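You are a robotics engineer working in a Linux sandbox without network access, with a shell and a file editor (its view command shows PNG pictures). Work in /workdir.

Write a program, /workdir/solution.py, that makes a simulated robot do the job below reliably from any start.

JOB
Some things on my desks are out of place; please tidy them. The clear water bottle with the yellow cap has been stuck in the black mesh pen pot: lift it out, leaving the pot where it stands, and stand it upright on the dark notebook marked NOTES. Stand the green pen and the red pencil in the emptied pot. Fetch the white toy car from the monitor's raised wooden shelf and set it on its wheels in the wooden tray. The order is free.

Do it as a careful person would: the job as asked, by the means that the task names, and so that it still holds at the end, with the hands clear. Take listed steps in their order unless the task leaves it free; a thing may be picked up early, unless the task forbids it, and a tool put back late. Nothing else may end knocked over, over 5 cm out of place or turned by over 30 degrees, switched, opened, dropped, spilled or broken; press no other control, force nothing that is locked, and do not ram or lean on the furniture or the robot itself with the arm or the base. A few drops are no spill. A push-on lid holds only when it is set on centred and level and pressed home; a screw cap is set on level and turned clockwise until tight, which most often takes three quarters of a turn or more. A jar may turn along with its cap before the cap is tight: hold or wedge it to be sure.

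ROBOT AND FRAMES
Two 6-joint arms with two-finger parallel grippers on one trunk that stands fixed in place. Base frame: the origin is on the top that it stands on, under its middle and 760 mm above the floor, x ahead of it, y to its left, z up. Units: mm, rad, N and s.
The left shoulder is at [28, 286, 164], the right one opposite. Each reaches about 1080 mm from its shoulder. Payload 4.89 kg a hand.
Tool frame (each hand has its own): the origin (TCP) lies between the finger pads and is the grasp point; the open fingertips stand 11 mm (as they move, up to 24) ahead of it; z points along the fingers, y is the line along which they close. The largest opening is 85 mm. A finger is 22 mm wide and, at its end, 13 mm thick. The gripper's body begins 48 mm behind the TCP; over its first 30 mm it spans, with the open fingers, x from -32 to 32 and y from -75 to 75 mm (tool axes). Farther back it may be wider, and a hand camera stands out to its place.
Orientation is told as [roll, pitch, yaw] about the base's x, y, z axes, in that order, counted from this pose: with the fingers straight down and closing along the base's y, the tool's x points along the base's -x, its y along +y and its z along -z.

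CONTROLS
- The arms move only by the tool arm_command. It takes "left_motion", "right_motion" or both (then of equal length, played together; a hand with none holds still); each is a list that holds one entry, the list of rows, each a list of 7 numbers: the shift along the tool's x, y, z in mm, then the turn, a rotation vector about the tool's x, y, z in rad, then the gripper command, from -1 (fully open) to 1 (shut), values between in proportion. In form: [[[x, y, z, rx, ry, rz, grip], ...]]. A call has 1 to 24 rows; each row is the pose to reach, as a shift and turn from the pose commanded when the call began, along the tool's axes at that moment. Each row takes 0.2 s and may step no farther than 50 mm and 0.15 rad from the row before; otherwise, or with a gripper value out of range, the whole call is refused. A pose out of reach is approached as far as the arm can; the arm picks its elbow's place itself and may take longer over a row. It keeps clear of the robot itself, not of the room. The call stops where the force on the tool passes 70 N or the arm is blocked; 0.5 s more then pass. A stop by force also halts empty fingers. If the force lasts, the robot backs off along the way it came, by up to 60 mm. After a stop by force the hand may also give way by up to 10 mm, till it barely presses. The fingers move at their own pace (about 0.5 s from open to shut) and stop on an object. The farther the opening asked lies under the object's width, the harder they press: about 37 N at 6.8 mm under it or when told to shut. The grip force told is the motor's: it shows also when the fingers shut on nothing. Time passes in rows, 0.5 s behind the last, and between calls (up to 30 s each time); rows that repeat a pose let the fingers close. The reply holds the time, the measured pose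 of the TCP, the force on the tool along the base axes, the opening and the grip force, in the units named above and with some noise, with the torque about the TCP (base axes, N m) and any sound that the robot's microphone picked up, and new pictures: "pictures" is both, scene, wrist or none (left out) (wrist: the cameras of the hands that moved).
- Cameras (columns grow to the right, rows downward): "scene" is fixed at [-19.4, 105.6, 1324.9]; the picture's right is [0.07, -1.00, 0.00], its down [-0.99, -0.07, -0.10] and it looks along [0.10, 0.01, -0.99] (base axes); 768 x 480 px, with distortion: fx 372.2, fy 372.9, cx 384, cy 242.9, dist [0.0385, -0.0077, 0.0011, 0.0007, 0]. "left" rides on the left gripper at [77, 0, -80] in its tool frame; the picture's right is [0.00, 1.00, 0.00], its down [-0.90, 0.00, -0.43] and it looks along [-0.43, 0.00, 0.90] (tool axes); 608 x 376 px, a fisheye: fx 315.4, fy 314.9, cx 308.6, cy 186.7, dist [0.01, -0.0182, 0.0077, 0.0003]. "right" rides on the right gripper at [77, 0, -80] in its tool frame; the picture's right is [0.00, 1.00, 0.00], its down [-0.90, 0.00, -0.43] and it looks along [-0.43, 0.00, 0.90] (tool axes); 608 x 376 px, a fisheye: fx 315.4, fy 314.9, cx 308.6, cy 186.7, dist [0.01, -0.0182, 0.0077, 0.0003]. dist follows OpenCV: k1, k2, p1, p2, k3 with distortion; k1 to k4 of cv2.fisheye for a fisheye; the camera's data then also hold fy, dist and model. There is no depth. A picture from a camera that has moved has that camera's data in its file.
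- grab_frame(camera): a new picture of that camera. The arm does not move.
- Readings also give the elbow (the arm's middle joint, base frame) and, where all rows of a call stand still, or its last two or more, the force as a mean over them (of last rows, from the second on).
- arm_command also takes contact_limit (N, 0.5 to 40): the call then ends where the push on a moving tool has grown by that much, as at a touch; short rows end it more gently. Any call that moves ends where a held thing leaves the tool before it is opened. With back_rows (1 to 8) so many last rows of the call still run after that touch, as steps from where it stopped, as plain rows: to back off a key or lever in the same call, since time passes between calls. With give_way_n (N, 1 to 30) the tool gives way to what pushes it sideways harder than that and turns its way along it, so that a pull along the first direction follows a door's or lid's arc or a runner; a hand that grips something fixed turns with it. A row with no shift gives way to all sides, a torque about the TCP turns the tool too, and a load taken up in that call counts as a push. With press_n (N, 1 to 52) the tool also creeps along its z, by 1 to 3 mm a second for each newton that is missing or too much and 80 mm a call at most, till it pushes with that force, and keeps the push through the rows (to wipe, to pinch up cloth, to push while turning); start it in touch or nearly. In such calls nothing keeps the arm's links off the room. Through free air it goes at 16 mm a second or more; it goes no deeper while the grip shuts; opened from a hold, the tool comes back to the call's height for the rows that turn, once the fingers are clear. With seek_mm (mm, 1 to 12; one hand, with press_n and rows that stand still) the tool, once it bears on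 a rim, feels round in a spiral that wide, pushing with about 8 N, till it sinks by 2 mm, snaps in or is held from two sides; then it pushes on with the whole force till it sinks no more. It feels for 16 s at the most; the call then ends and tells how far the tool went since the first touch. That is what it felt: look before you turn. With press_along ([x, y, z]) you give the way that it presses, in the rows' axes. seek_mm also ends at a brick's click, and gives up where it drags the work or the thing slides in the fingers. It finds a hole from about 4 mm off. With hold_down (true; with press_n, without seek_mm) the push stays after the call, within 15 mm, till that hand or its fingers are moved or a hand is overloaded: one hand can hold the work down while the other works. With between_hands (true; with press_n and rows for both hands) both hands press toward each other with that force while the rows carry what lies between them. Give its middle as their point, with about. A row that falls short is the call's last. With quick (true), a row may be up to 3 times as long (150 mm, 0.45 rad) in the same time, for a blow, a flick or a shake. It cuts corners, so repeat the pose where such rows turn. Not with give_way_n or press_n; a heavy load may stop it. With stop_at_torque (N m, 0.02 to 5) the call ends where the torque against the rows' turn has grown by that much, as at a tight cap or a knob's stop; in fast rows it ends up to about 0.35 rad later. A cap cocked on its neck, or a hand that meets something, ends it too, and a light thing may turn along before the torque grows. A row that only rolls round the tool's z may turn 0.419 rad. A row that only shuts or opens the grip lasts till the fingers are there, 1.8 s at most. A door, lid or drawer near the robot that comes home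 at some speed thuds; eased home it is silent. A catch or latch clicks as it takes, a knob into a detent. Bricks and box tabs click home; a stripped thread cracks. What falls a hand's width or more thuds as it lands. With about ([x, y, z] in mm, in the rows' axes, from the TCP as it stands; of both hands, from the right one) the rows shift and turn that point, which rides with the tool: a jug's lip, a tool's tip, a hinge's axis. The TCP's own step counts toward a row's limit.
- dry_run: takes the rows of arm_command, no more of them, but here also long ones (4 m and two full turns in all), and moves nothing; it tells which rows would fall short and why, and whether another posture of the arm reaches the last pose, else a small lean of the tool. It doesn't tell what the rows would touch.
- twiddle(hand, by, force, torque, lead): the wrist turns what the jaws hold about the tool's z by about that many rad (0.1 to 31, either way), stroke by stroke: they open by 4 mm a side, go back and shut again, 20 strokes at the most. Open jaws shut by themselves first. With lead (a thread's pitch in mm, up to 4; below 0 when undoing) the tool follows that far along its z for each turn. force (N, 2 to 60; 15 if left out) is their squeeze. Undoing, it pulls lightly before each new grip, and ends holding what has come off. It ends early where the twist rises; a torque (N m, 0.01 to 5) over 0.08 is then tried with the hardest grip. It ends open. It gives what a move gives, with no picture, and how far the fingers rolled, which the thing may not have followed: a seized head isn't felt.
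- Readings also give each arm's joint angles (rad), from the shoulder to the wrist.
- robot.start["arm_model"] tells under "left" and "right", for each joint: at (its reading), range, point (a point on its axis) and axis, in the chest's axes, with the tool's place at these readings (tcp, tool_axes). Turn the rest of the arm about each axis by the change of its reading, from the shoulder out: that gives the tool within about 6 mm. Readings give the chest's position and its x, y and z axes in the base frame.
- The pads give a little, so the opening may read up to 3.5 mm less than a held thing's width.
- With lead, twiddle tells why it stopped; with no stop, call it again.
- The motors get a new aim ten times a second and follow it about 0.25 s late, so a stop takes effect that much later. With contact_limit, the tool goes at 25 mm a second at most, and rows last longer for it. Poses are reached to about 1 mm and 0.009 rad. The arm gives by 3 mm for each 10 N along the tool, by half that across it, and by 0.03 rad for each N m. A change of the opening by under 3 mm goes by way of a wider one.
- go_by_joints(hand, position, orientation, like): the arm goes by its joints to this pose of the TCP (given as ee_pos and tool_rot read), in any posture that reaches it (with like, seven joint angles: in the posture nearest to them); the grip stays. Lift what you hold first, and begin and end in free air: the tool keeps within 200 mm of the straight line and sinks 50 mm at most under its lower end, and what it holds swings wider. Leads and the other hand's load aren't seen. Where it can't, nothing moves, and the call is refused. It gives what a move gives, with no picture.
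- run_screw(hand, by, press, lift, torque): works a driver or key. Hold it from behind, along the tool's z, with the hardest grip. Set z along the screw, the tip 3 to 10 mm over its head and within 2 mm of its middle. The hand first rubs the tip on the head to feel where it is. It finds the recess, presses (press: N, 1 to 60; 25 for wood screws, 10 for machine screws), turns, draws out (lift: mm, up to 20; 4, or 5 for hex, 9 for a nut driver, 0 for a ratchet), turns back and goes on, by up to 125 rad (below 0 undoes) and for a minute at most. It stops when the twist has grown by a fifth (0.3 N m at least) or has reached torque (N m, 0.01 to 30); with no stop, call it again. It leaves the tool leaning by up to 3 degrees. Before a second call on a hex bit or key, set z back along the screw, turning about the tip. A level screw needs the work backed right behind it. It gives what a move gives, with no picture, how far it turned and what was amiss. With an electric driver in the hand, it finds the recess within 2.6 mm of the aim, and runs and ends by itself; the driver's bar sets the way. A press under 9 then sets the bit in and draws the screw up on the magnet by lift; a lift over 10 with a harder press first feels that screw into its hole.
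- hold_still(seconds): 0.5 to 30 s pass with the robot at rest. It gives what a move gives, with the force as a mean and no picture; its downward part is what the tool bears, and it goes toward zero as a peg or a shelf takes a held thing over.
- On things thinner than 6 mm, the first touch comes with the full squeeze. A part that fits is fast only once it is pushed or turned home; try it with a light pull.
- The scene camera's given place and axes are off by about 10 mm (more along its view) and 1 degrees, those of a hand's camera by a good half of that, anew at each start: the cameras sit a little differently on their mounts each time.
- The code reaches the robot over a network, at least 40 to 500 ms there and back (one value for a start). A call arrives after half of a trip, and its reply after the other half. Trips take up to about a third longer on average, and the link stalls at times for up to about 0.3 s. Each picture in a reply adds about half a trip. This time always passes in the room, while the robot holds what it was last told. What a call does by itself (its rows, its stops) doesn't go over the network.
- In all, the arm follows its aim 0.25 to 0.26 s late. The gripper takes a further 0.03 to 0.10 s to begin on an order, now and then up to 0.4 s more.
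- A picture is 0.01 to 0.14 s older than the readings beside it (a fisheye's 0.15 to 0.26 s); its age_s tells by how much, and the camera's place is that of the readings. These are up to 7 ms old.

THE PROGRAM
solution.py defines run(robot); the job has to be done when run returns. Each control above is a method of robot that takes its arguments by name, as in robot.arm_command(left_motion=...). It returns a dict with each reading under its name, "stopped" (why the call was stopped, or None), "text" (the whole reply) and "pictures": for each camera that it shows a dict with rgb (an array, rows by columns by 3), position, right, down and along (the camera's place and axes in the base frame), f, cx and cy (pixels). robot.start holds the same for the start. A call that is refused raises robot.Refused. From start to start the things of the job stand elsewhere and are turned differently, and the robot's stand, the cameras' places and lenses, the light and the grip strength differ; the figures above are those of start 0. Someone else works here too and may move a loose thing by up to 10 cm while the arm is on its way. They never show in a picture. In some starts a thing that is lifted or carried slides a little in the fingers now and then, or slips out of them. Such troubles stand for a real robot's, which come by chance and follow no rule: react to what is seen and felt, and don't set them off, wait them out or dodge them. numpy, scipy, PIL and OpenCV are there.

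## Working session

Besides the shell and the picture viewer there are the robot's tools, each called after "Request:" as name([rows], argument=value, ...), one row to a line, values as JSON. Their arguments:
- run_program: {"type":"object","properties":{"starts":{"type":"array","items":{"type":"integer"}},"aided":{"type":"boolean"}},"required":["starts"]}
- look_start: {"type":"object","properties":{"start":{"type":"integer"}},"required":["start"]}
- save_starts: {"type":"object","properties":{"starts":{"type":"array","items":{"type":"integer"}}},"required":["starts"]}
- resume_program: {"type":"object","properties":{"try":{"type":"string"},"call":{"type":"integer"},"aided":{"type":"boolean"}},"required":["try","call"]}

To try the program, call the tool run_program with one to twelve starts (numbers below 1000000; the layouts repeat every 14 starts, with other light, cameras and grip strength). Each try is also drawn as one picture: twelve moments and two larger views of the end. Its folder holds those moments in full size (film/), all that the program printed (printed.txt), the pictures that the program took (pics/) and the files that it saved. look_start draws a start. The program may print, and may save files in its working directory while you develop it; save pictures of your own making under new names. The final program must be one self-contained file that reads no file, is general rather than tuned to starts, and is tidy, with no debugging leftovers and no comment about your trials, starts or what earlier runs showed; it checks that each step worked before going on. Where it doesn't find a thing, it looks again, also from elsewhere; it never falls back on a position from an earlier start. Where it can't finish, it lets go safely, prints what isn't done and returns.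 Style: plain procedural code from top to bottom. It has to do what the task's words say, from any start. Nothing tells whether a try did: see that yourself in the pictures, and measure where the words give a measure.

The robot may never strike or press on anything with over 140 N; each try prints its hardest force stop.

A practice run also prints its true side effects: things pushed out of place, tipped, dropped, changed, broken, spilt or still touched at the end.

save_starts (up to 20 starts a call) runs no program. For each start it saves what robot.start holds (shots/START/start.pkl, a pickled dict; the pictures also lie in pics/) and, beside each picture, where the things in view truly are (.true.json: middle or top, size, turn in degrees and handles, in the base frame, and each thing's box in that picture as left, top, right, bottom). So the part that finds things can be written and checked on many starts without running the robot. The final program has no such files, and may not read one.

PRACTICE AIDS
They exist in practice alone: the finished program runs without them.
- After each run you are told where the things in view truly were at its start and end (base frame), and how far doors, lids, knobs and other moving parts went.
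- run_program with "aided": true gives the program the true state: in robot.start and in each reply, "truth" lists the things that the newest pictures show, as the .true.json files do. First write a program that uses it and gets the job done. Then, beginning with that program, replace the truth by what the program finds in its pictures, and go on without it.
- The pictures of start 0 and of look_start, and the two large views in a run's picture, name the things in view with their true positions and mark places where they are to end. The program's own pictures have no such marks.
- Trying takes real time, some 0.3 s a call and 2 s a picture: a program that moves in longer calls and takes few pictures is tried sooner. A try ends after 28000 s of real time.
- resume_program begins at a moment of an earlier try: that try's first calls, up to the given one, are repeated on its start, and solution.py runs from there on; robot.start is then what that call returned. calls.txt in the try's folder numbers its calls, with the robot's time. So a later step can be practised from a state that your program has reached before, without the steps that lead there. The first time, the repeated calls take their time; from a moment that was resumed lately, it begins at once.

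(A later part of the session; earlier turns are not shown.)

```bash
cd /workdir; cat dev/p4_job.py
```

```text
# ---------------------------------------------------------------- looking about

def look(hand):
    call("hold_still", seconds=0.5)
    picture = call("grab_frame", camera=hand)["pictures"][hand]
    return SimpleNamespace(**picture, hand=hand, tool=tool_frame(hand), gap=gap(hand), barrels={})


def lookouts(hand, table):
    return [around_base(hand, SIDE[hand] * direction, distance, TRAVEL_Z, SIDE[hand] * yaw, lean)
            for direction, distance, yaw, lean in table]


def overhead(hand, point):
    """Poses that leave room and from which the hand's camera looks down on a point, each from another side."""
    yaw = heading(hand, make_pose(point, 0, 0))
    poses = []
    for turn, distance in ((90, 60), (-90, 60), (180, 70), (0, 70), (180, 150)):
        spot = point * LEVEL + 30 * flat(yaw) + distance * flat(yaw + turn)
        tries = (make_pose(spot + z * UP, yaw, -10) for z in (max(320, point[2] + 125), TRAVEL_Z))
        poses += [pose for pose in tries if clearance(hand, [pose]) > 25][:1]
    return poses


def on_side_desk(hand, point):
    return SIDE[hand] * from_base(hand, point)[0] > 45


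def survey(hand):
    """Look round with pairs of pictures: set the camera right, find the things and note what else stands about."""
    pairs = []
    for pose in lookouts(hand, FRONT_LOOKOUTS + (SIDE_LOOKOUTS if hand == "left" else [])):
        travel(hand, pose, lowest=TRAVEL_Z)
        first = look(hand)
        go(hand, [shifted(pose, 30 * flat(pose[3] + 90))])
        pairs.append((first, look(hand)))
    views = [first for first, _ in pairs]
    front, side = views[:len(FRONT_LOOKOUTS)], views[len(FRONT_LOOKOUTS):]
    calibrate(front)
    for name in ("cap", "notebook", "tray", "pen", "pencil", "car"):
        found = find(side if name == "car" else front, name)
        if found:
            state.places[name] = found
    known = [state.places[name].middle for name in ("cap", "pot", "car") if name in state.places]
    for (x, y), top in {(x, y): z for x, y, z in solid_points(pairs)}.items():
        spot = np.array([x, y, top])
        on_arm = from_base(hand, spot)[1] < (260 if top > 80 else 150)
        if top > 130:
            # A tall thing may go on beyond the pictures' edges, and the monitor overhangs its shelf.
            top += 800 if on_side_desk(hand, spot) else 80
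        if not on_arm and all(np.linalg.norm((spot - middle)[:2]) > POT_RADIUS + 15 for middle in known):
            state.posts.append((x, y, 5, top))


def use(hand):
    """Let this arm work and the other one wait out of its way."""
    if hand != state.hand:
        park(state.hand)
        state.hand, state.posts = hand, []
        survey(hand)


def locate(hand, name, least=2):
    """Look for a thing from above its last place, then from all round. Returns it and the views that show it."""
    last = state.places.get(name)
    tables = [FRONT_LOOKOUTS, SPARE_LOOKOUTS]
    if name == "car" and hand == "left":
        tables.insert(0 if last is None or on_side_desk(hand, last.middle) else 1, SIDE_LOOKOUTS)
    # Open fingers hide less.
    views, state.opening[hand] = [], FULL_OPENING
    for pose in (overhead(hand, last.middle) if last else []) + lookouts(hand, sum(tables, [])):
        try:
            travel(hand, pose)
        except Trouble:
            continue
        views = views[-5:] + [look(hand)]
        found = find(views, name) if len(views) >= least else None
        if found:
            state.places[name] = found
            return found, views
    state.attempts_left -= 4
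    raise Trouble(f"the {name} is nowhere to be seen")


# ---------------------------------------------------------------- holding and letting go

def holding(hand):
    return state.opening[hand] == 0 and gap(hand) > 3


def check_hold(hand, least, most):
    if not least - 4 < gap(hand) < most + 4:
        raise Trouble(f"the fingers are {gap(hand):.0f} mm apart and do not hold it as they should")


def fingertips(opening):
    """Balls that cover the two fingertips."""
    return [(0, side * (opening / 2 + 6), tip_length(opening) - 18, 10) for side in (1, -1)]


def tried_before(grasp):
    """Whether much the same grasp has already come to nothing."""
    return any(np.linalg.norm((grasp - pose)[:2]) < 8 and abs(half_wrap(grasp[3] - pose[3])) < 30
               for pose in state.blocked)


def free_spot(hand, turns, load):
    """A pose low over the open desk at the first of some (extra yaw, lean) pairs, with room for the hand at all."""
    sticks = [point for name in STICKS if name in state.places for point in np.linspace(*state.places[name].ends, 5)]
    choices = []
    for x, y, yaw in product(range(130, 300, 40), range(-200, 201, 40), range(0, 360, 45)):
        poses = [unwound(hand, make_pose((x, y, 20), yaw + extra, lean)) for extra, lean in turns]
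        if "notebook" not in state.places or not inside(state.places["notebook"], "notebook", poses[0][:3], -90):
            room = min(*(np.linalg.norm(poses[0][:3] - point) - 70 for point in sticks),
                       *(clearance(hand, [pose], load) for pose in poses), 35)
            change = poses[0] - pose_now(hand)
            choices.append((0.05 * abs(change[3]) + 0.03 * np.linalg.norm(change[:2]) - room, poses))
    for _, poses in sorted(choices, key=lambda choice: choice[0])[:30]:
        there, room = route(hand, pose_now(hand), poses[0], load, 110.0)
        if room > 0 and can_follow(hand, there + poses[1:]):
            return poses[0]
    raise Trouble("there is no free spot on the desk")


def set_down(hand, thing, goal, load):
    """Carry what the hand holds low over the desk, lower it until it rests and let go."""
    travel(hand, shifted(goal, 110 * UP), load, 110.0, 25.0)
    goal = unwound(hand, goal)
    go(hand, [shifted(goal, 65 * UP)], 20.0)
    if not feel(hand, [shifted(goal, -8 * UP)], 3.0) or pose_now(hand)[2] > goal[2] + 20:
        raise Trouble(f"the {thing} did not come to rest where it should")
    go(hand, [shifted(pose_now(hand), 1.0 * UP)])
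    set_opening(hand, gap(hand) + 28)
    state.places[thing].middle = goal[:3].copy()
    go(hand, [shifted(goal, 30 * UP), shifted(goal, 200 * UP)], 20.0)


def back_out(hand):
    """Leave the way in to the last grasp backwards, if the hand is still on it."""
    if state.way_in:
        poses = subdivide(state.way_in, 8.0, 90.0)
        distances = [np.linalg.norm((pose - pose_now(hand))[:3]) for pose in poses]
        if min(distances) < 25:
            go(hand, [shifted(pose, 5 * UP) for pose in poses[np.argmin(distances)::-3]] + state.way_in[:1], 25.0)


def rise(hand, z):
    """Go straight up, then stand the hand more upright if that leaves the arm more room."""
    pose = pose_now(hand)
    up = shifted(pose, max(z - pose[2], 0) * UP)
    choices = [make_pose(up, up[3], lean) for lean in np.linspace(up[4], 0, 5)]
    go(hand, [up, max(choices, key=lambda choice: min(clearance(hand, [choice]), 100))], 25.0)


def recover(hand, thing):
    """Set down whatever the hand still holds where it came from, and go back up into free air."""
    for _ in range(3):
        try:
            if holding(hand) and np.linalg.norm((pose_now(hand) - state.way_in[-1])[:3]) > 5:
                back_out(hand)
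                travel(hand, state.way_in[0], lowest=200.0, step=25.0)
                feel(hand, state.way_in[1:], 4.0)
            if state.opening[hand] == 0:
                state.places[thing].middle[:2] = pose_now(hand)[:2]
                set_opening(hand, gap(hand) + 25)
            back_out(hand)
            return rise(hand, 300)
        except Trouble as trouble:
            print(f"while backing off: {trouble}")
    raise Trouble(f"the {hand} arm cannot get back into free air")


def let_go(hand):
    """Lower whatever the hand holds until it rests on something, open the fingers and draw them away."""
    if holding(hand):
        move(hand, [pose_now(hand) * [1, 1, 0, 1, 1]], 4.0, contact_limit=3.0)
        set_opening(hand, gap(hand) + 25)
        move(hand, [shifted(pose_now(hand), 100 * UP)], 4.0, contact_limit=5.0)


# ---------------------------------------------------------------- the bottle

def move_bottle():
    use("left")
    hand = state.hand
    book, _ = locate(hand, "notebook")
    cap, _ = locate(hand, "cap")
    if cap.middle[2] < CAP_HEIGHT - 25:
        raise Trouble("the bottle does not stand upright")
    if inside(book, "notebook", cap.middle, BOTTLE_RADIUS):
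        return

    # With the notebook off to one side of the hand, the hanging bottle does not hide it.
    lifted = (cap.middle[2] + POT_HEIGHT + 32) * UP
    spots = cap.middle * LEVEL + lifted, book.middle * LEVEL + lifted, book.middle + (CAP_HEIGHT + 12) * UP
    ahead = heading(hand, make_pose(cap.middle, 0, 0))
    yaws = half_wrap(bearing(book.middle - cap.middle) + 90, ahead), ahead, ahead - 60, ahead + 60
    yaw = max(yaws, key=lambda yaw: min(clearance(hand, [make_pose(spot, yaw, 0) for spot in spots], []), 20))

    set_opening(hand, 60)
    travel(hand, make_pose(cap.middle + 55 * UP, yaw, 0))
    grasp = make_pose(refind_cap(look(hand), cap.middle) + 12 * UP, pose_now(hand)[3], 0)
    high = make_pose(grasp[:3] * LEVEL + lifted, grasp[3], 0)
    state.way_in = [high, shifted(grasp, 40 * UP), grasp]
    go(hand, state.way_in[1:2])
    if feel(hand, [grasp], 5.0):
        raise Trouble("something is in the way of the fingers")
    set_opening(hand, 0)
    check_hold(hand, CAP_WIDTH, CAP_WIDTH)
    state.places.setdefault("pot", SimpleNamespace(middle=grasp[:3] * LEVEL + POT_HEIGHT * UP))
    go(hand, [shifted(grasp, 16 * UP)], 8.0)
    go(hand, [high], 15.0)
    again = find([look(hand)], "notebook")
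    book = again if again and again.score > 0.58 else book
    check_hold(hand, CAP_WIDTH, CAP_WIDTH)

    goal = make_pose(book.middle + (CAP_HEIGHT + 12) * UP, grasp[3], 0)
    go(hand, [make_pose(goal[:3] * LEVEL + lifted, goal[3], 0), shifted(goal, 30 * UP)], 20.0)
    if not feel(hand, [shifted(goal, -12 * UP)], 3.0) or pose_now(hand)[2] > goal[2] + 20:
        raise Trouble("the bottle did not meet the notebook where it should")
    set_opening(hand, 70)
    state.places["notebook"], cap.middle = book, goal[:3] - 12 * UP
    go(hand, [shifted(pose_now(hand), 100 * UP)], 20.0)


def bottle_stands_on_notebook():
    cap, views = locate(state.hand, "cap")
    book = find(views, "notebook") or locate(state.hand, "notebook")[0]
    return cap.middle[2] > CAP_HEIGHT - 5 and inside(book, "notebook", cap.middle, BOTTLE_RADIUS)


# ---------------------------------------------------------------- the pen and the pencil

def pinches(hand, name, stick, reaches):
    """Ways to pinch a lying stick so far from its foot, which is the end on the camera's side."""
    for end, lean, reach in product((0, 1), (-35, -25, -15), reaches):
        way = unit(stick.ends[end] - stick.ends[1 - end])
        grasp = make_pose(stick.ends[end] - reach * way, bearing(-way), lean - math.degrees(math.asin(way[2])))
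        axes = tool_axes(grasp)
        grasp = unwound(hand, shifted(grasp, (0.3 - STICKS[name].radius) * UP - axes @ [-11, 0, tip_length(0)]))
        points = (np.linspace(stick.ends[end], stick.ends[1 - end], 7) - grasp[:3]) @ axes
        down = [shifted(grasp, 300 * UP), grasp, shifted(grasp, stick.pull)]
        if clearance(hand, down, []) > 0 and not tried_before(grasp):
            yield SimpleNamespace(grasp=grasp, lean=lean, foot=points[0], way=way @ axes,
                                  overhang=stick.overhangs[end], load=[(*point, 14) for point in points],
                                  room=clearance(hand, down, fingertips(STICK_OPENING)))


def pot_poses(hand, foot, way, yaw):
    """Poses to look at the pot, to hold a stick over it, and with the stick on its floor beside the other one."""
    pot = state.places["pot"].middle * LEVEL
    lean = 76 - math.degrees(math.atan2(way[2], way[0]))
    aside = sum(10 * flat(half_wrap(other + 90, yaw)) for other in state.leaning.values())
    spot = pot + POT_FLOOR * UP - 10 * flat(yaw) + aside
    down = unwound(hand, make_pose(spot - tool_axes(make_pose(spot, yaw, lean)) @ foot, yaw, lean))
    return [make_pose(pot + 45 * flat(yaw) + 280 * UP, down[3], -8), shifted(down, 135 * UP - 6 * flat(yaw)), down]


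def plan_into_pot(hand, name, stick):
    """The best pinch with which a stick can be turned upright and lowered into the pot, or None."""
    plans = []
    for pinch, yaw in product(pinches(hand, name, stick, [PINCH_TO_FOOT]), range(-180, 180, 30)):
        poses = pot_poses(hand, pinch.foot, pinch.way, yaw)
        room = min(pinch.room + 5, clearance(hand, poses[:2], FINGERS + pinch.load), clearance(hand, poses[1:], []))
        turning = abs(poses[2][3] - pinch.grasp[3]) + abs(poses[2][3] - heading(hand, poses[2]))
        askew = sum(abs(wrap(yaw - other)) for other in state.leaning.values())
        cost = -min(room, 50) + 0.1 * turning + 0.2 * askew + 0.5 * pinch.lean + 0.1 * pinch.overhang
        if room > 5:
            plans.append(SimpleNamespace(**vars(pinch), cost=cost, yaw=yaw, poses=poses))
    for plan in sorted(plans, key=lambda plan: plan.cost):
        there, room = route(hand, pose_now(hand), plan.grasp)
        onward, room_onward = route(hand, plan.grasp, plan.poses[0], FINGERS + plan.load, 200.0)
        if min(room, room_onward) > 0 and can_follow(hand, there + onward + plan.poses[1:]):
            return plan
    return None


def plan_into_open(hand, name, stick):
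    """The pinch anywhere along a hemmed-in stick at which the fingers fit best, or None."""
    length = np.linalg.norm(stick.ends[1] - stick.ends[0])
    for plan in sorted(pinches(hand, name, stick, [18, length / 2, length - 14]), key=lambda plan: -plan.room):
        there, room = route(hand, pose_now(hand), plan.grasp)
        if room > 0 and can_follow(hand, there):
            return plan
    return None


def stick_reach(hand, name, frame, plan):
    """Look along the planned line of the stick: the view and where its barrel seems to end, counted from the pinch."""
    view, (origin, axes) = look(hand), frame
    reach = barrel_end(view, name, origin + axes @ (plan.foot - PINCH_TO_FOOT * plan.way), axes @ plan.way)
    if reach is None:
        raise Trouble(f"the {name} is not where it should be")
    return view, reach


def hanging_stick(hand, name, plan, reach):
    """Foot and direction of the held stick in tool axes. It may have swung about the pinch, which shifts its end."""
    origin, axes = tool_frame(hand)
    view, seeming = stick_reach(hand, name, (origin, axes), plan)
    pinch, eye = plan.foot - PINCH_TO_FOOT * plan.way, axes.T @ (camera(view)[0] - origin)
    ways = Rotation.from_euler("y", np.arange(-40, 21)[:, None], degrees=True).apply(plan.way)
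    way = max(ways, key=lambda way: unit(pinch + reach * way - eye) @ unit(pinch + seeming * plan.way - eye))
    if way @ plan.way < math.cos(math.radians(28)):
        raise Trouble(f"the {name} has swung too far in the fingers")
    return pinch + (reach + plan.overhang) * way, way


def hover_over_stick(hand, grasp):
    set_opening(hand, STICK_OPENING)
    travel(hand, shifted(grasp, 50 * UP))
    state.way_in = [shifted(grasp, 200 * UP), shifted(grasp, 50 * UP), grasp]
    state.blocked.append(grasp)


def pinch_stick(hand, name, grasp):
    """Come down until the fingertips are at the surface and close them on the stick."""
    spare = grasp[2] - tip_drop(0, grasp[4]) - 0.3 - floor_under(grasp[:3])
    if feel(hand, [shifted(grasp, -np.clip(spare, 0, 8) * UP)], 4.0):
        if pose_now(hand)[2] > grasp[2] + 3:
            raise Trouble("something is in the way of the fingers")
        go(hand, [shifted(pose_now(hand), 2 * UP)])
    state.way_in[-1] = pose_now(hand)
    set_opening(hand, 0)
    check_hold(hand, 2 * STICKS[name].radius, 2 * STICKS[name].radius)


def stick_into_pot(hand, name, plan):
    grasp, width = plan.grasp, 2 * STICKS[name].radius
    hover_over_stick(hand, grasp)
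    if abs(stick_reach(hand, name, (grasp[:3], tool_axes(grasp)), plan)[1] + plan.overhang - PINCH_TO_FOOT) > 18:
        raise Trouble(f"the {name} is not where it was")
    pinch_stick(hand, name, grasp)
    _, reach = stick_reach(hand, name, tool_frame(hand), plan)
    if abs(reach + plan.overhang - PINCH_TO_FOOT) > 18:
        raise Trouble(f"the {name} is not held where it should be")
    state.blocked.pop()
    go(hand, [shifted(grasp, 30 * UP)], 10.0)
    travel(hand, plan.poses[0], FINGERS + plan.load, 200.0, 30.0)
    state.places["pot"] = find_pot([look(hand)], 10) or state.places["pot"]

    foot, way = plan.foot, plan.way
    for aim in (0, 10, -10):
        go(hand, pot_poses(hand, foot, way, plan.yaw)[1:2], 25.0)
        foot, way = hanging_stick(hand, name, plan, reach)
        check_hold(hand, width, width)
        _, over, down = (shifted(pose, aim * flat(plan.yaw)) for pose in pot_poses(hand, foot, way, plan.yaw))
        go(hand, [over], 25.0)
        feel(hand, [shifted(down, 15 * UP), shifted(down, -8 * UP)], 2.5)
        if pose_now(hand)[2] < down[2] + 40:
            break
    else:
        raise Trouble(f"the {name} does not go into the pot")
    # The fingertips are within the rim, so they open only a little.
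    set_opening(hand, gap(hand) + 7)
    state.places[name].middle = state.places["pot"].middle.copy()
    back = shifted(pose_now(hand), -60 * tool_axes(down)[:, 2])
    go(hand, [back, shifted(back, 110 * UP)], 20.0)


def stick_into_open(hand, name, plan, pull):
    hover_over_stick(hand, plan.grasp)
    pinch_stick(hand, name, plan.grasp)
    feel(hand, [shifted(plan.grasp, 2 * UP), shifted(plan.grasp, pull + 2 * UP)], 5.0)
    go(hand, [shifted(pose_now(hand), 30 * UP)], 10.0)
    spot = free_spot(hand, [(0, plan.lean)], FINGERS + plan.load)
    spot[2] = tip_drop(0, plan.lean)
    set_down(hand, name, spot, FINGERS + plan.load)


def bottle_is_out():
    places = state.places
    return "pot" in places and np.linalg.norm((places["cap"].middle - places["pot"].middle)[:2]) > POT_RADIUS


def move_stick(name):
    """Stand a stick in the pot with either arm. If it is covered or hemmed in, lay it out in the open first."""
    if not bottle_is_out():
        raise Trouble("the bottle is still in the pot")
    seen = {}
    for hand in sorted(SIDE, key=lambda hand: hand != state.hand):
        use(hand)
        locate(hand, "pot")
        with suppress(Trouble):
            seen[hand], _ = locate(hand, name)
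        if hand in seen:
            if abs(unit(seen[hand].ends[1] - seen[hand].ends[0])[2]) > 0.7:
                raise Trouble(f"the {name} is not lying down")
            plan = not seen[hand].pull.any() and plan_into_pot(hand, name, seen[hand])
            if plan:
                return stick_into_pot(hand, name, plan)
    for hand in reversed(seen):
        use(hand)
        plan = plan_into_open(hand, name, seen[hand])
        if plan:
            return stick_into_open(hand, name, plan, seen[hand].pull)
    state.blocked = []
    raise Trouble(f"neither arm can see and take the {name}")


def stick_stands_in_pot(name):
    if not bottle_is_out():
        return False
    pot, views = locate(state.hand, "pot", least=3)
    state.leaning[name] = leaning_in_pot(views, name, pot.middle)
    if state.leaning[name] is None:
        del state.leaning[name]
    return name in state.leaning


# ---------------------------------------------------------------- the car

def car_grasp(car, yaw, lean, opening):
    """The pose with the open fingers astride the car and their tips on the surface that it rests on."""
    return make_pose(car.middle + 4 * flat(yaw) + (tip_drop(opening, lean) - CAR_MIDDLE) * UP, yaw, lean)


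def reach_under_monitor(hand, car):
    """Come in low from the shelf's open side, camera on top, as square to the car as the wrist can turn."""
    out, opening = from_base(hand, car.middle)[0] + 180, 80.0
    grasp = car_grasp(car, np.clip(half_wrap(car.yaw, out - 35), out - 70, out), CAR_LEAN, opening)
    near = shifted(grasp, 60 * flat(grasp[3]) + 16 * UP)
    front = shifted(near, 60 * flat(out) + 10 * UP)
    way = [shifted(front, 70 * flat(out) + 60 * UP), front, near, shifted(grasp, 10 * UP), grasp]
    return SimpleNamespace(way=way, opening=opening, widths=(CAR_HEIGHT, CAR_WIDTH), rolls=False)


def off_roll(car, yaw):
    """How far a yaw is from that at which the hand, taking the car end to end, rolls it towards its wheels."""
    return half_wrap(yaw - car.yaw - 90) if car.roll == 180 else wrap(yaw - car.yaw + math.copysign(90, car.roll))


def reach_from_above(hand, car):
    """Come down on the car: best slanting and across its width, but end to end if it has to be rolled."""
    plans = []
    for turn, lean in product((0, 90, 180, 270), (ROLL_LEANS[0], CAR_LEAN, -25, -10)):
        opening, widths = (FULL_OPENING, (CAR_LENGTH, CAR_LENGTH)) if turn % 180 else (55.0, (CAR_HEIGHT, CAR_WIDTH))
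        grasp = unwound(hand, car_grasp(car, car.yaw + turn, lean, opening))
        way = [shifted(grasp, height * UP) for height in (200, 60, 10, 0)]
        rolls = car.roll != 0 and lean == ROLL_LEANS[0] and abs(off_roll(car, grasp[3])) < 45
        room = clearance(hand, way, fingertips(opening))
        liking = 10 * (turn % 180 == 0) + 40 * rolls - 0.4 * abs(lean - CAR_LEAN)
        if clearance(hand, way, []) > 0 and not tried_before(grasp):
            plans.append(SimpleNamespace(way=way, opening=opening, widths=widths, rolls=rolls,
                                         merit=min(room, 12) + liking - 60 * (room < 0)))
    for plan in sorted(plans, key=lambda plan: -plan.merit):
        there, room = route(hand, pose_now(hand), plan.way[0])
        if room > 0 and can_follow(hand, there + plan.way[1:]):
            return plan
    state.blocked = []
    raise Trouble("there is no room to take the car")


def take_car(hand, car, plan):
    """Go in with a look at each stage, feel for the surface, close the fingers and draw back."""
    on_shelf, views = car.middle[2] > SHELF_HEIGHT, []
    set_opening(hand, plan.opening)
    travel(hand, plan.way[0])
    state.way_in = plan.way
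    for pose in plan.way[1:-2]:
        views.append(look(hand))
        go(hand, [pose], 25.0)
    views.append(look(hand))
    # Views from straight above one another do not tell the height.
    closer = fit_car(views, car) if on_shelf else fit_car(views, car, [-1])
    if not closer or not fit_car(views[-1:], closer):
        raise Trouble("the car is not where it was")
    state.way_in = [shifted(pose, (closer.middle - car.middle) * [1, 1, on_shelf]) for pose in plan.way]
    grasp = state.way_in[-1]
    if not feel(hand, [*state.way_in[-3:-1], shifted(grasp, -14 * UP)], 3.0) or pose_now(hand)[2] > grasp[2] + 9:
        state.blocked.append(grasp)
        raise Trouble("the fingertips did not meet the surface beside the car")
    # The fingertips swing forward as they close.
    grasp = shifted(pose_now(hand), (tip_drop(plan.widths[1], grasp[4]) - tip_drop(plan.opening, grasp[4]) + 1.5) * UP)
    state.way_in[-1] = grasp
    go(hand, [grasp])
    set_opening(hand, 0)
    check_hold(hand, *plan.widths)
    go(hand, [shifted(grasp, 6 * UP)], 4.0)
    if on_shelf:
        outside, *way_in, _ = (shifted(pose, 5 * UP) for pose in state.way_in)
        go(hand, [*way_in[::-1], shifted(outside, (CARRY_Z - outside[2]) * UP)], 25.0)
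    else:
        go(hand, [shifted(grasp, 80 * UP)], 20.0)
    check_hold(hand, *plan.widths)


def into_tray(hand, tray, plan, load):
    """The pose that sets the held car down in the middle of the tray, with the yaw that leaves most room."""
    lean = plan.way[-1][4]
    floor = tray.middle * LEVEL + (FLOORS["tray"] + tip_drop(plan.widths[1], lean) + 1) * UP

    def merit(goal):
        above = shifted(goal, 110 * UP)
        room = clearance(hand, [above, goal], fingertips(min(plan.widths[1] + 28, FULL_OPENING)))
        _, room_on_way = route(hand, pose_now(hand), above, load, 110.0)
        return min(room_on_way, 25) + min(room, 10) - 0.03 * abs(goal[3] - pose_now(hand)[3])

    return max((unwound(hand, make_pose(floor, tray.yaw + turn, lean)) for turn in range(0, 360, 45)), key=merit)


def move_car():
    """Set the car in the tray. If it is not on its wheels, roll it a quarter turn on a free spot instead."""
    use("left")
    hand, load = state.hand, FINGERS + [(0, 0, 5, 42)]
    tray, _ = locate(hand, "tray")
    car, _ = locate(hand, "car")
    if car.middle[2] < floor_under(car.middle) + CAR_MIDDLE + 14:
        car.middle[2] = floor_under(car.middle) + CAR_MIDDLE
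    on_shelf = car.middle[2] > SHELF_HEIGHT
    plan = reach_under_monitor(hand, car) if on_shelf else reach_from_above(hand, car)
    take_car(hand, car, plan)
    lean = plan.way[-1][4]
    if on_side_desk(hand, pose_now(hand)):
        # The desks meet at the arm's base; farther out there is only the floor beneath.
        direction = from_base(hand, pose_now(hand))[0]
        arc = [(direction, 260), (70, 180), (45, 165), (20, 180)]
        go(hand, [around_base(hand, way, far, CARRY_Z, way, lean) for way, far in arc if way <= direction], 25.0)
    if car.roll == 0:
        goal = into_tray(hand, tray, plan, load)
    else:
        lean = ROLL_LEANS[1] if plan.rolls else lean
        goal = free_spot(hand, [(off_roll(car, plan.way[-1][3]), lean), (0, ROLL_LEANS[0])], load)
        goal[2] = tip_drop(plan.widths[1], lean)
    set_down(hand, "car", goal, load)


def car_stands_in_tray():
    car, views = locate(state.hand, "car")
    if car.roll != 0 or car.middle[2] > FLOORS["tray"] + CAR_MIDDLE + 14:
        return False
    return inside(find(views, "tray") or locate(state.hand, "tray")[0], "tray", car.middle, CAR_WIDTH / 2)


# ---------------------------------------------------------------- the job

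def in_place(thing):
    """Whether a fresh look shows the thing where it belongs."""
    try:
        if thing in STICKS:
            return stick_stands_in_pot(thing)
        return bottle_stands_on_notebook() if thing == "cap" else car_stands_in_tray()
    except TROUBLES as trouble:
        print(trouble)
        return False


def attempt(thing):
    """Try once to put a thing in its place and tell whether that went smoothly. The hand ends empty and in free air."""
    state.way_in = None
    try:
        if thing in STICKS:
            move_stick(thing)
        elif thing == "cap":
            move_bottle()
        else:
            move_car()
    except TROUBLES as trouble:
        print(f"{STEPS[thing]}: {trouble}")
        recover(state.hand, thing)
        return False
    return True


def run(robot):
    state.__dict__.update(robot=robot, reading=robot.start, hand="left", opening=dict.fromkeys(SIDE, FULL_OPENING),
                          mount={hand: np.zeros(6) for hand in SIDE}, posts=[], places={}, leaning={}, blocked=[],
                          missed_cap=np.zeros(3))
    undone = list(STEPS)
    try:
        for hand in SIDE:
            rise(hand, TRAVEL_Z + 20)
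        park("right")
        survey("left")
        for _ in range(ROUNDS):
            before = list(undone)
            for thing in before:
                state.attempts_left = ATTEMPTS
                while thing in undone and state.attempts_left > 0:
                    state.attempts_left -= 1
                    # A car that has fallen into the tray is taken up again and set down properly.
                    if (attempt(thing) or thing != "car") and in_place(thing):
                        undone.remove(thing)
            # A later step may have upset an earlier one.
            undone = [thing for thing in STEPS if not in_place(thing)]
            if undone in ([], before):
                break
        park(state.hand)
    except TROUBLES as trouble:
        print(trouble)
        with suppress(Trouble):
            let_go(state.hand)
    for thing in undone:
        print("Not done:", STEPS[thing])
```

```bash
cd /workdir; cat dev/p1_motion.py
```

```text
import math
from contextlib import suppress
from itertools import combinations, product
from types import SimpleNamespace

import cv2
import numpy as np
from scipy.optimize import least_squares
from scipy.spatial import cKDTree
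from scipy.spatial.transform import Rotation

# A pose is (x, y, z, yaw, lean) in mm and degrees; the fingers always close along a level line.
# With lean > 0 they point ahead along yaw and the camera is underneath, with lean < 0 it is on top.
UP, LEVEL = np.array([0.0, 0.0, 1.0]), np.array([1.0, 1.0, 0.0])
FINGERS_DOWN = np.diag([-1.0, 1.0, -1.0])
SIDE = {"left": 1.0, "right": -1.0}
UPPER_ARM, FOREARM, WRIST_OFFSET, WRIST_LINK, TOOL_LENGTH = 425.0, 392.0, 134.0, 100.0, 242.0
FULL_OPENING = 85.0
TRAVEL_Z = 400.0

# Balls (x, y, z, radius in tool axes) that cover the hand with its camera, and its fingers.
HAND = [(0, 55, -55, 22), (0, -55, -55, 22), (0, 0, -85, 42), (0, 0, -115, 49), (0, 0, -150, 49), (0, 0, -190, 49),
        (0, 0, -242, 58), (82, 0, -88, 22)]
FINGERS = [(0, 30, 0, 30), (0, -30, 0, 30)]
# The robot's camera mast between the arms: x, y, radius and top.
MAST = (-20, 0, 25, 1400)
BASE_RADIUS = 80.0

# Places to look round from: direction and distance from the arm's base, yaw and lean (mirrored for the right arm).
FRONT_LOOKOUTS = [(-25, 470, -25, -20), (-52, 640, -72, -20), (-72, 520, -142, -15), (-60, 330, -130, -10),
                  (-35, 270, -60, -20), (-50, 380, -10, -10)]
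SIDE_LOOKOUTS = [(75, 330, 85, 15), (95, 340, 95, 10), (105, 370, 105, 15), (115, 330, 95, 15)]
SPARE_LOOKOUTS = [(-50, 380, -80, 5), (-75, 400, -75, 0), (-62, 680, -110, -10), (-35, 560, -35, 0), (0, 380, 20, -10),
                  (10, 300, 90, -15), (45, 300, 110, -15)]

# Sizes of the things. A stick has a coloured barrel, and its ends stand out from that by a short and a long overhang.
BOXES = {"notebook": (210.0, 155.0, 13.0), "tray": (200.0, 130.0, 45.0)}
# The bright word NOTES: how far it lies from the notebook's middle, its height and its length.
LABEL = (46.0, 15.0, 57.0)
STICKS = {"pen": SimpleNamespace(barrel=82.0, overhang=(9.0, 51.0), radius=5.0),
          "pencil": SimpleNamespace(barrel=135.0, overhang=(13.0, 24.0), radius=4.0)}
POT_RADIUS, POT_HEIGHT, POT_FLOOR = 40.0, 96.0, 4.0
BOTTLE_RADIUS, CAP_HEIGHT, CAP_WIDTH = 32.0, 210.0, 31.0
CAR_LENGTH, CAR_WIDTH, CAR_HEIGHT, CAR_MIDDLE = 74.0, 27.0, 20.0, 12.0
# Each entry: a window or wheel on the car's left half, two white spots beside it and the way that it faces,
# all counted ahead, left and up from the car's middle.
CAR_MARKS = np.array([[(-22, 4, 4), (-30, 4, 2), (-4, 4, 9), (0, 0, 1)],
                      [(-14, 4, 8), (-30, 4, 2), (-7, 4, 9), (0, 0, 1)],
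                      [(10.5, 4, 5.5), (0, 4, 9), (21, 4, 2), (0, 0, 1)],
                      [(0, 11, 4.5), (-5, 13, -3), (5, 13, -3), (0, 0.9, 0.4)],
                      [(-24, 13.5, -6.5), (-14, 13, -5), (-33, 12, -5), (0, 1, 0)],
                      [(23, 13.5, -6.5), (13, 13, -5), (32, 12, -5), (0, 1, 0)],
                      [(-24, 12, -10.5), (-14, 11, -8), (-24, 5, -8), (0, 0, -1)],
                      [(23, 12, -10.5), (13, 11, -8), (23, 5, -8), (0, 0, -1)]])
FLOORS = {"notebook": 13.0, "tray": 6.0}
# Whatever rests higher than this is on the monitor's shelf.
SHELF_HEIGHT = 125.0

# A stick is pinched this far from the end that goes into the pot.
PINCH_TO_FOOT, STICK_OPENING = 110.0, 28.0
# The car is carried low and at one lean, and rolled over by going from one lean to another.
CARRY_Z, CAR_LEAN, ROLL_LEANS = 85.0, -42.0, (-50.0, 35.0)

# The steps, under the name of what the camera looks for.
STEPS = {"cap": "bottle onto the notebook", "car": "car into the tray",
         "pen": "pen into the pot", "pencil": "pencil into the pot"}
# A step is given up after so many attempts in a round; a search that finds nothing counts as four.
ROUNDS, ATTEMPTS = 3, 12

state = SimpleNamespace()


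class Trouble(Exception):
    """A step did not work out."""


# A picture that shows nothing of use can also end in a numerical error.
TROUBLES = (Trouble, ValueError, IndexError, cv2.error)


# ---------------------------------------------------------------- geometry of arm and hand

def flat(degrees):
    return np.array([math.cos(math.radians(degrees)), math.sin(math.radians(degrees)), 0.0])


def bearing(vector):
    return math.degrees(math.atan2(vector[1], vector[0]))


def wrap(degrees, around=0.0):
    return around + (degrees - around + 180.0) % 360.0 - 180.0


def half_wrap(degrees, around=0.0):
    return around + (degrees - around + 90.0) % 180.0 - 90.0


def unit(vector):
    return vector / np.linalg.norm(vector)


def make_pose(point, yaw, lean):
    return np.array([point[0], point[1], point[2], yaw, lean], float)


def shifted(pose, by):
    return make_pose(pose[:3] + by, pose[3], pose[4])


def tool_axes(pose):
    ahead, lean = flat(pose[3]), math.radians(pose[4])
    along = ahead * math.sin(lean) - UP * math.cos(lean)
    return np.column_stack([-ahead * math.cos(lean) - UP * math.sin(lean), flat(pose[3] + 90), along])


def tip_length(opening):
    """How far the fingertips stand ahead of the TCP."""
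    return float(np.interp(opening, [10, 35, 55, 75, 85], [24.3, 23.4, 20.1, 14.8, 11.0]))


def tip_drop(opening, lean):
    """How far the lowest corner of the fingertips lies under the TCP."""
    return tip_length(opening) * math.cos(math.radians(lean)) + 11.0 * abs(math.sin(math.radians(lean)))


def arm_base(hand):
    point = state.robot.start["arm_model"][hand]["point"][0]
    return np.array(point) + state.robot.start["chest position"]


def heading(hand, pose):
    """Direction in which the arm points when the tool is at this pose."""
    reach = pose[:3] - TOOL_LENGTH * tool_axes(pose)[:, 2] - arm_base(hand)
    sine = min(1.0, WRIST_OFFSET / max(math.hypot(reach[0], reach[1]), 1.0))
    return wrap(bearing(reach), 40 * SIDE[hand]) + SIDE[hand] * math.degrees(math.asin(sine))


def unwound(hand, pose):
    """The same pose with the yaw that the last joint can reach."""
    return make_pose(pose, wrap(pose[3], heading(hand, pose)), pose[4])


def arm_points(hand, pose):
    """The elbow and the wrist's three corners for a pose, or None where the joints would be near their ends."""
    axes, base = tool_axes(pose), arm_base(hand)
    ahead = flat(heading(hand, pose))
    left = np.array([-ahead[1], ahead[0], 0.0])
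    wrist = pose[:3] - TOOL_LENGTH * axes[:, 2]
    link = np.cross(axes[:, 2], left)
    if math.hypot(*(wrist - base)[:2]) < WRIST_OFFSET + 50 or np.linalg.norm(link) < 0.35:
        return None
    link = unit(link)
    inner = wrist - WRIST_LINK * link
    out, high = (inner - base) @ ahead, inner[2] - base[2]
    span = math.hypot(out, high)
    if not 170 < span < UPPER_ARM + FOREARM - 15 or link @ axes[:, 0] > math.cos(math.radians(14)):
        return None
    slope = math.atan2(high, out) + math.acos((UPPER_ARM**2 + span**2 - FOREARM**2) / (2 * UPPER_ARM * span))
    elbow = base + UPPER_ARM * (math.cos(slope) * ahead + math.sin(slope) * UP)
    return elbow, inner + SIDE[hand] * WRIST_OFFSET * left, inner, wrist


# ---------------------------------------------------------------- moving

def call(control, **arguments):
    try:
        reply = getattr(state.robot, control)(**arguments)
    except state.robot.Refused as refusal:
        raise Trouble(f"the robot refused a call ({refusal})") from refusal
    if "left_ee_pos" in reply:
        state.reading = reply
    return reply


def tool_frame(hand):
    turn = Rotation.from_euler("xyz", state.reading[hand + "_tool_rot"]).as_matrix()
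    return np.array(state.reading[hand + "_ee_pos"], float), turn @ FINGERS_DOWN


def pose_now(hand):
    _, pitch, yaw = np.degrees(state.reading[hand + "_tool_rot"])
    return unwound(hand, make_pose(state.reading[hand + "_ee_pos"], yaw, -pitch))


def gap(hand):
    return state.reading[hand + "_finger_gap"]


def rows_for(hand, poses):
    origin, axes = tool_frame(hand)
    grip = 1.0 - 2.0 * state.opening[hand] / FULL_OPENING
    return [[*(axes.T @ (pose[:3] - origin)).tolist(),
             *Rotation.from_matrix(axes.T @ tool_axes(pose)).as_rotvec().tolist(), grip] for pose in poses]


def subdivide(poses, step, turn):
    """Poses along the straight legs through the given ones, at most step mm and turn degrees apart."""
    result = []
    for a, b in zip(poses, poses[1:]):
        count = math.ceil(max(np.linalg.norm(b[:3] - a[:3]) / step, np.linalg.norm(b[3:] - a[3:]) / turn, 1e-6))
        result += [a + (b - a) * (i + 1) / count for i in range(count)]
    return result


def move(hand, poses, step=40.0, **options):
    """Go through the poses in straight legs. Returns why the arm stopped early, or None."""
    todo = subdivide([pose_now(hand), *poses], step, 7.0)
    while todo:
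        reply = call("arm_command", **{hand + "_motion": [rows_for(hand, todo[:22])]}, **options)
        if reply["stopped"]:
            return reply["stopped"]
        todo = todo[22:]
    return None


def go(hand, poses, step=40.0):
    """Move through free air and make sure that the tool has arrived."""
    stopped = move(hand, poses, step)
    error = pose_now(hand) - poses[-1]
    if stopped or np.linalg.norm(error[:3]) > 12 or np.abs(wrap(error[3:])).max() > 4:
        raise Trouble(f"the {hand} arm did not get where it should ({stopped or 'it fell short'})")


def feel(hand, poses, limit):
    """Go slowly through the poses until the tool touches something. Returns whether it did."""
    stopped = move(hand, poses, 4.0, contact_limit=limit)
    if stopped and "force" not in stopped:
        raise Trouble(stopped)
    return bool(stopped)


def set_opening(hand, opening):
    state.opening[hand] = float(np.clip(opening, 0.0, FULL_OPENING))
    row = [0.0] * 6 + [1.0 - 2.0 * state.opening[hand] / FULL_OPENING]
    call("arm_command", **{hand + "_motion": [[row] * 3]})
    return gap(hand)


def can_follow(hand, poses):
    """Whether the arm can go through these poses without meeting the robot or the end of a joint."""
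    try:
        reply = call("dry_run", **{hand + "_motion": [rows_for(hand, poses)]})
    except Trouble:
        return False
    return "would fall short" not in reply["text"]


# ---------------------------------------------------------------- keeping clear of things

def obstacles():
    """Upright posts (x, y, radius, top) for everything that stands about."""
    posts = [[*state.places[name].middle[:2], radius, state.places[name].middle[2] + extra]
             for name, radius, extra in (("cap", BOTTLE_RADIUS, -25), ("cap", 17, 9), ("pot", POT_RADIUS, 3))
             if name in state.places]
    return np.array([MAST, *state.posts, *posts])


def clearance(hand, poses, load=FINGERS):
    """Least room round the arm on the legs through these poses. The load lists more balls that ride on the tool."""
    riding, balls = np.array(HAND + load, float), []
    for pose in [poses[0], *subdivide(poses, 40.0, 15.0)]:
        joints = arm_points(hand, pose)
        if joints is None:
            return -math.inf
        balls.append(np.column_stack([riding[:, :3] @ tool_axes(pose).T + pose[:3], riding[:, 3]]))
        balls += [np.column_stack([np.linspace(a, b, 5), np.full(5, 55.0)]) for a, b in zip(joints, joints[1:])]
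    x, y, z, radius = np.vstack(balls).T[..., None]
    post_x, post_y, post_radius, top = obstacles().T
    aside = np.maximum(np.hypot(x - post_x, y - post_y) - post_radius, 0)
    return (np.hypot(aside, np.maximum(z - top, 0)) - radius).min()


def around_base(hand, direction, distance, z, yaw, lean):
    return make_pose(arm_base(hand) * LEVEL + distance * flat(direction) + z * UP, yaw, lean)


def from_base(hand, point):
    """Direction and distance of a point from the arm's base."""
    way = point[:2] - arm_base(hand)[:2]
    return wrap(bearing(way), 40 * SIDE[hand]), np.linalg.norm(way)


def route(hand, start, goal, load=FINGERS, lowest=320.0):
    """Up, round the arm's base and down to the goal, as direct and low as leaves room. Returns poses and room."""
    goal, best = unwound(hand, goal), None
    for reach, height in product((math.inf, 400.0, 300.0), [*np.arange(lowest, TRAVEL_Z, 70.0), TRAVEL_Z]):
        ends = np.array([[*from_base(hand, pose), max(pose[2], height), *pose[3:]] for pose in (start, goal)])
        steps = np.linspace(*ends, 2 + int(np.ptp(ends[:, 0]) // 20))
        if reach < ends[:, 1].max():
            steps[:, 1] = np.minimum(steps[:, 1], reach)
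            steps = [ends[0], *steps, ends[1]]
        arc = [around_base(hand, *step) for step in steps]
        room = clearance(hand, arc, load)
        if best is None or room > best[1] + 3:
            best = [*arc, goal], room
        if room > 25:
            break
    return best


def travel(hand, goal, load=FINGERS, lowest=320.0, step=40.0):
    poses, room = route(hand, pose_now(hand), goal, load, lowest)
    if room < min(0, clearance(hand, poses[:1], load)):
        raise Trouble(f"there is no room for the {hand} arm on its way")
    go(hand, poses, step)


def park(hand):
    """Swing an arm out to its own side, which also turns its shoulder away from the middle of the desk."""
    direction, distance = (50.0, 480.0) if hand == "left" else (-85.0, 600.0)
    travel(hand, around_base(hand, direction, distance, TRAVEL_Z + 20, direction, 0), lowest=TRAVEL_Z + 20)
```

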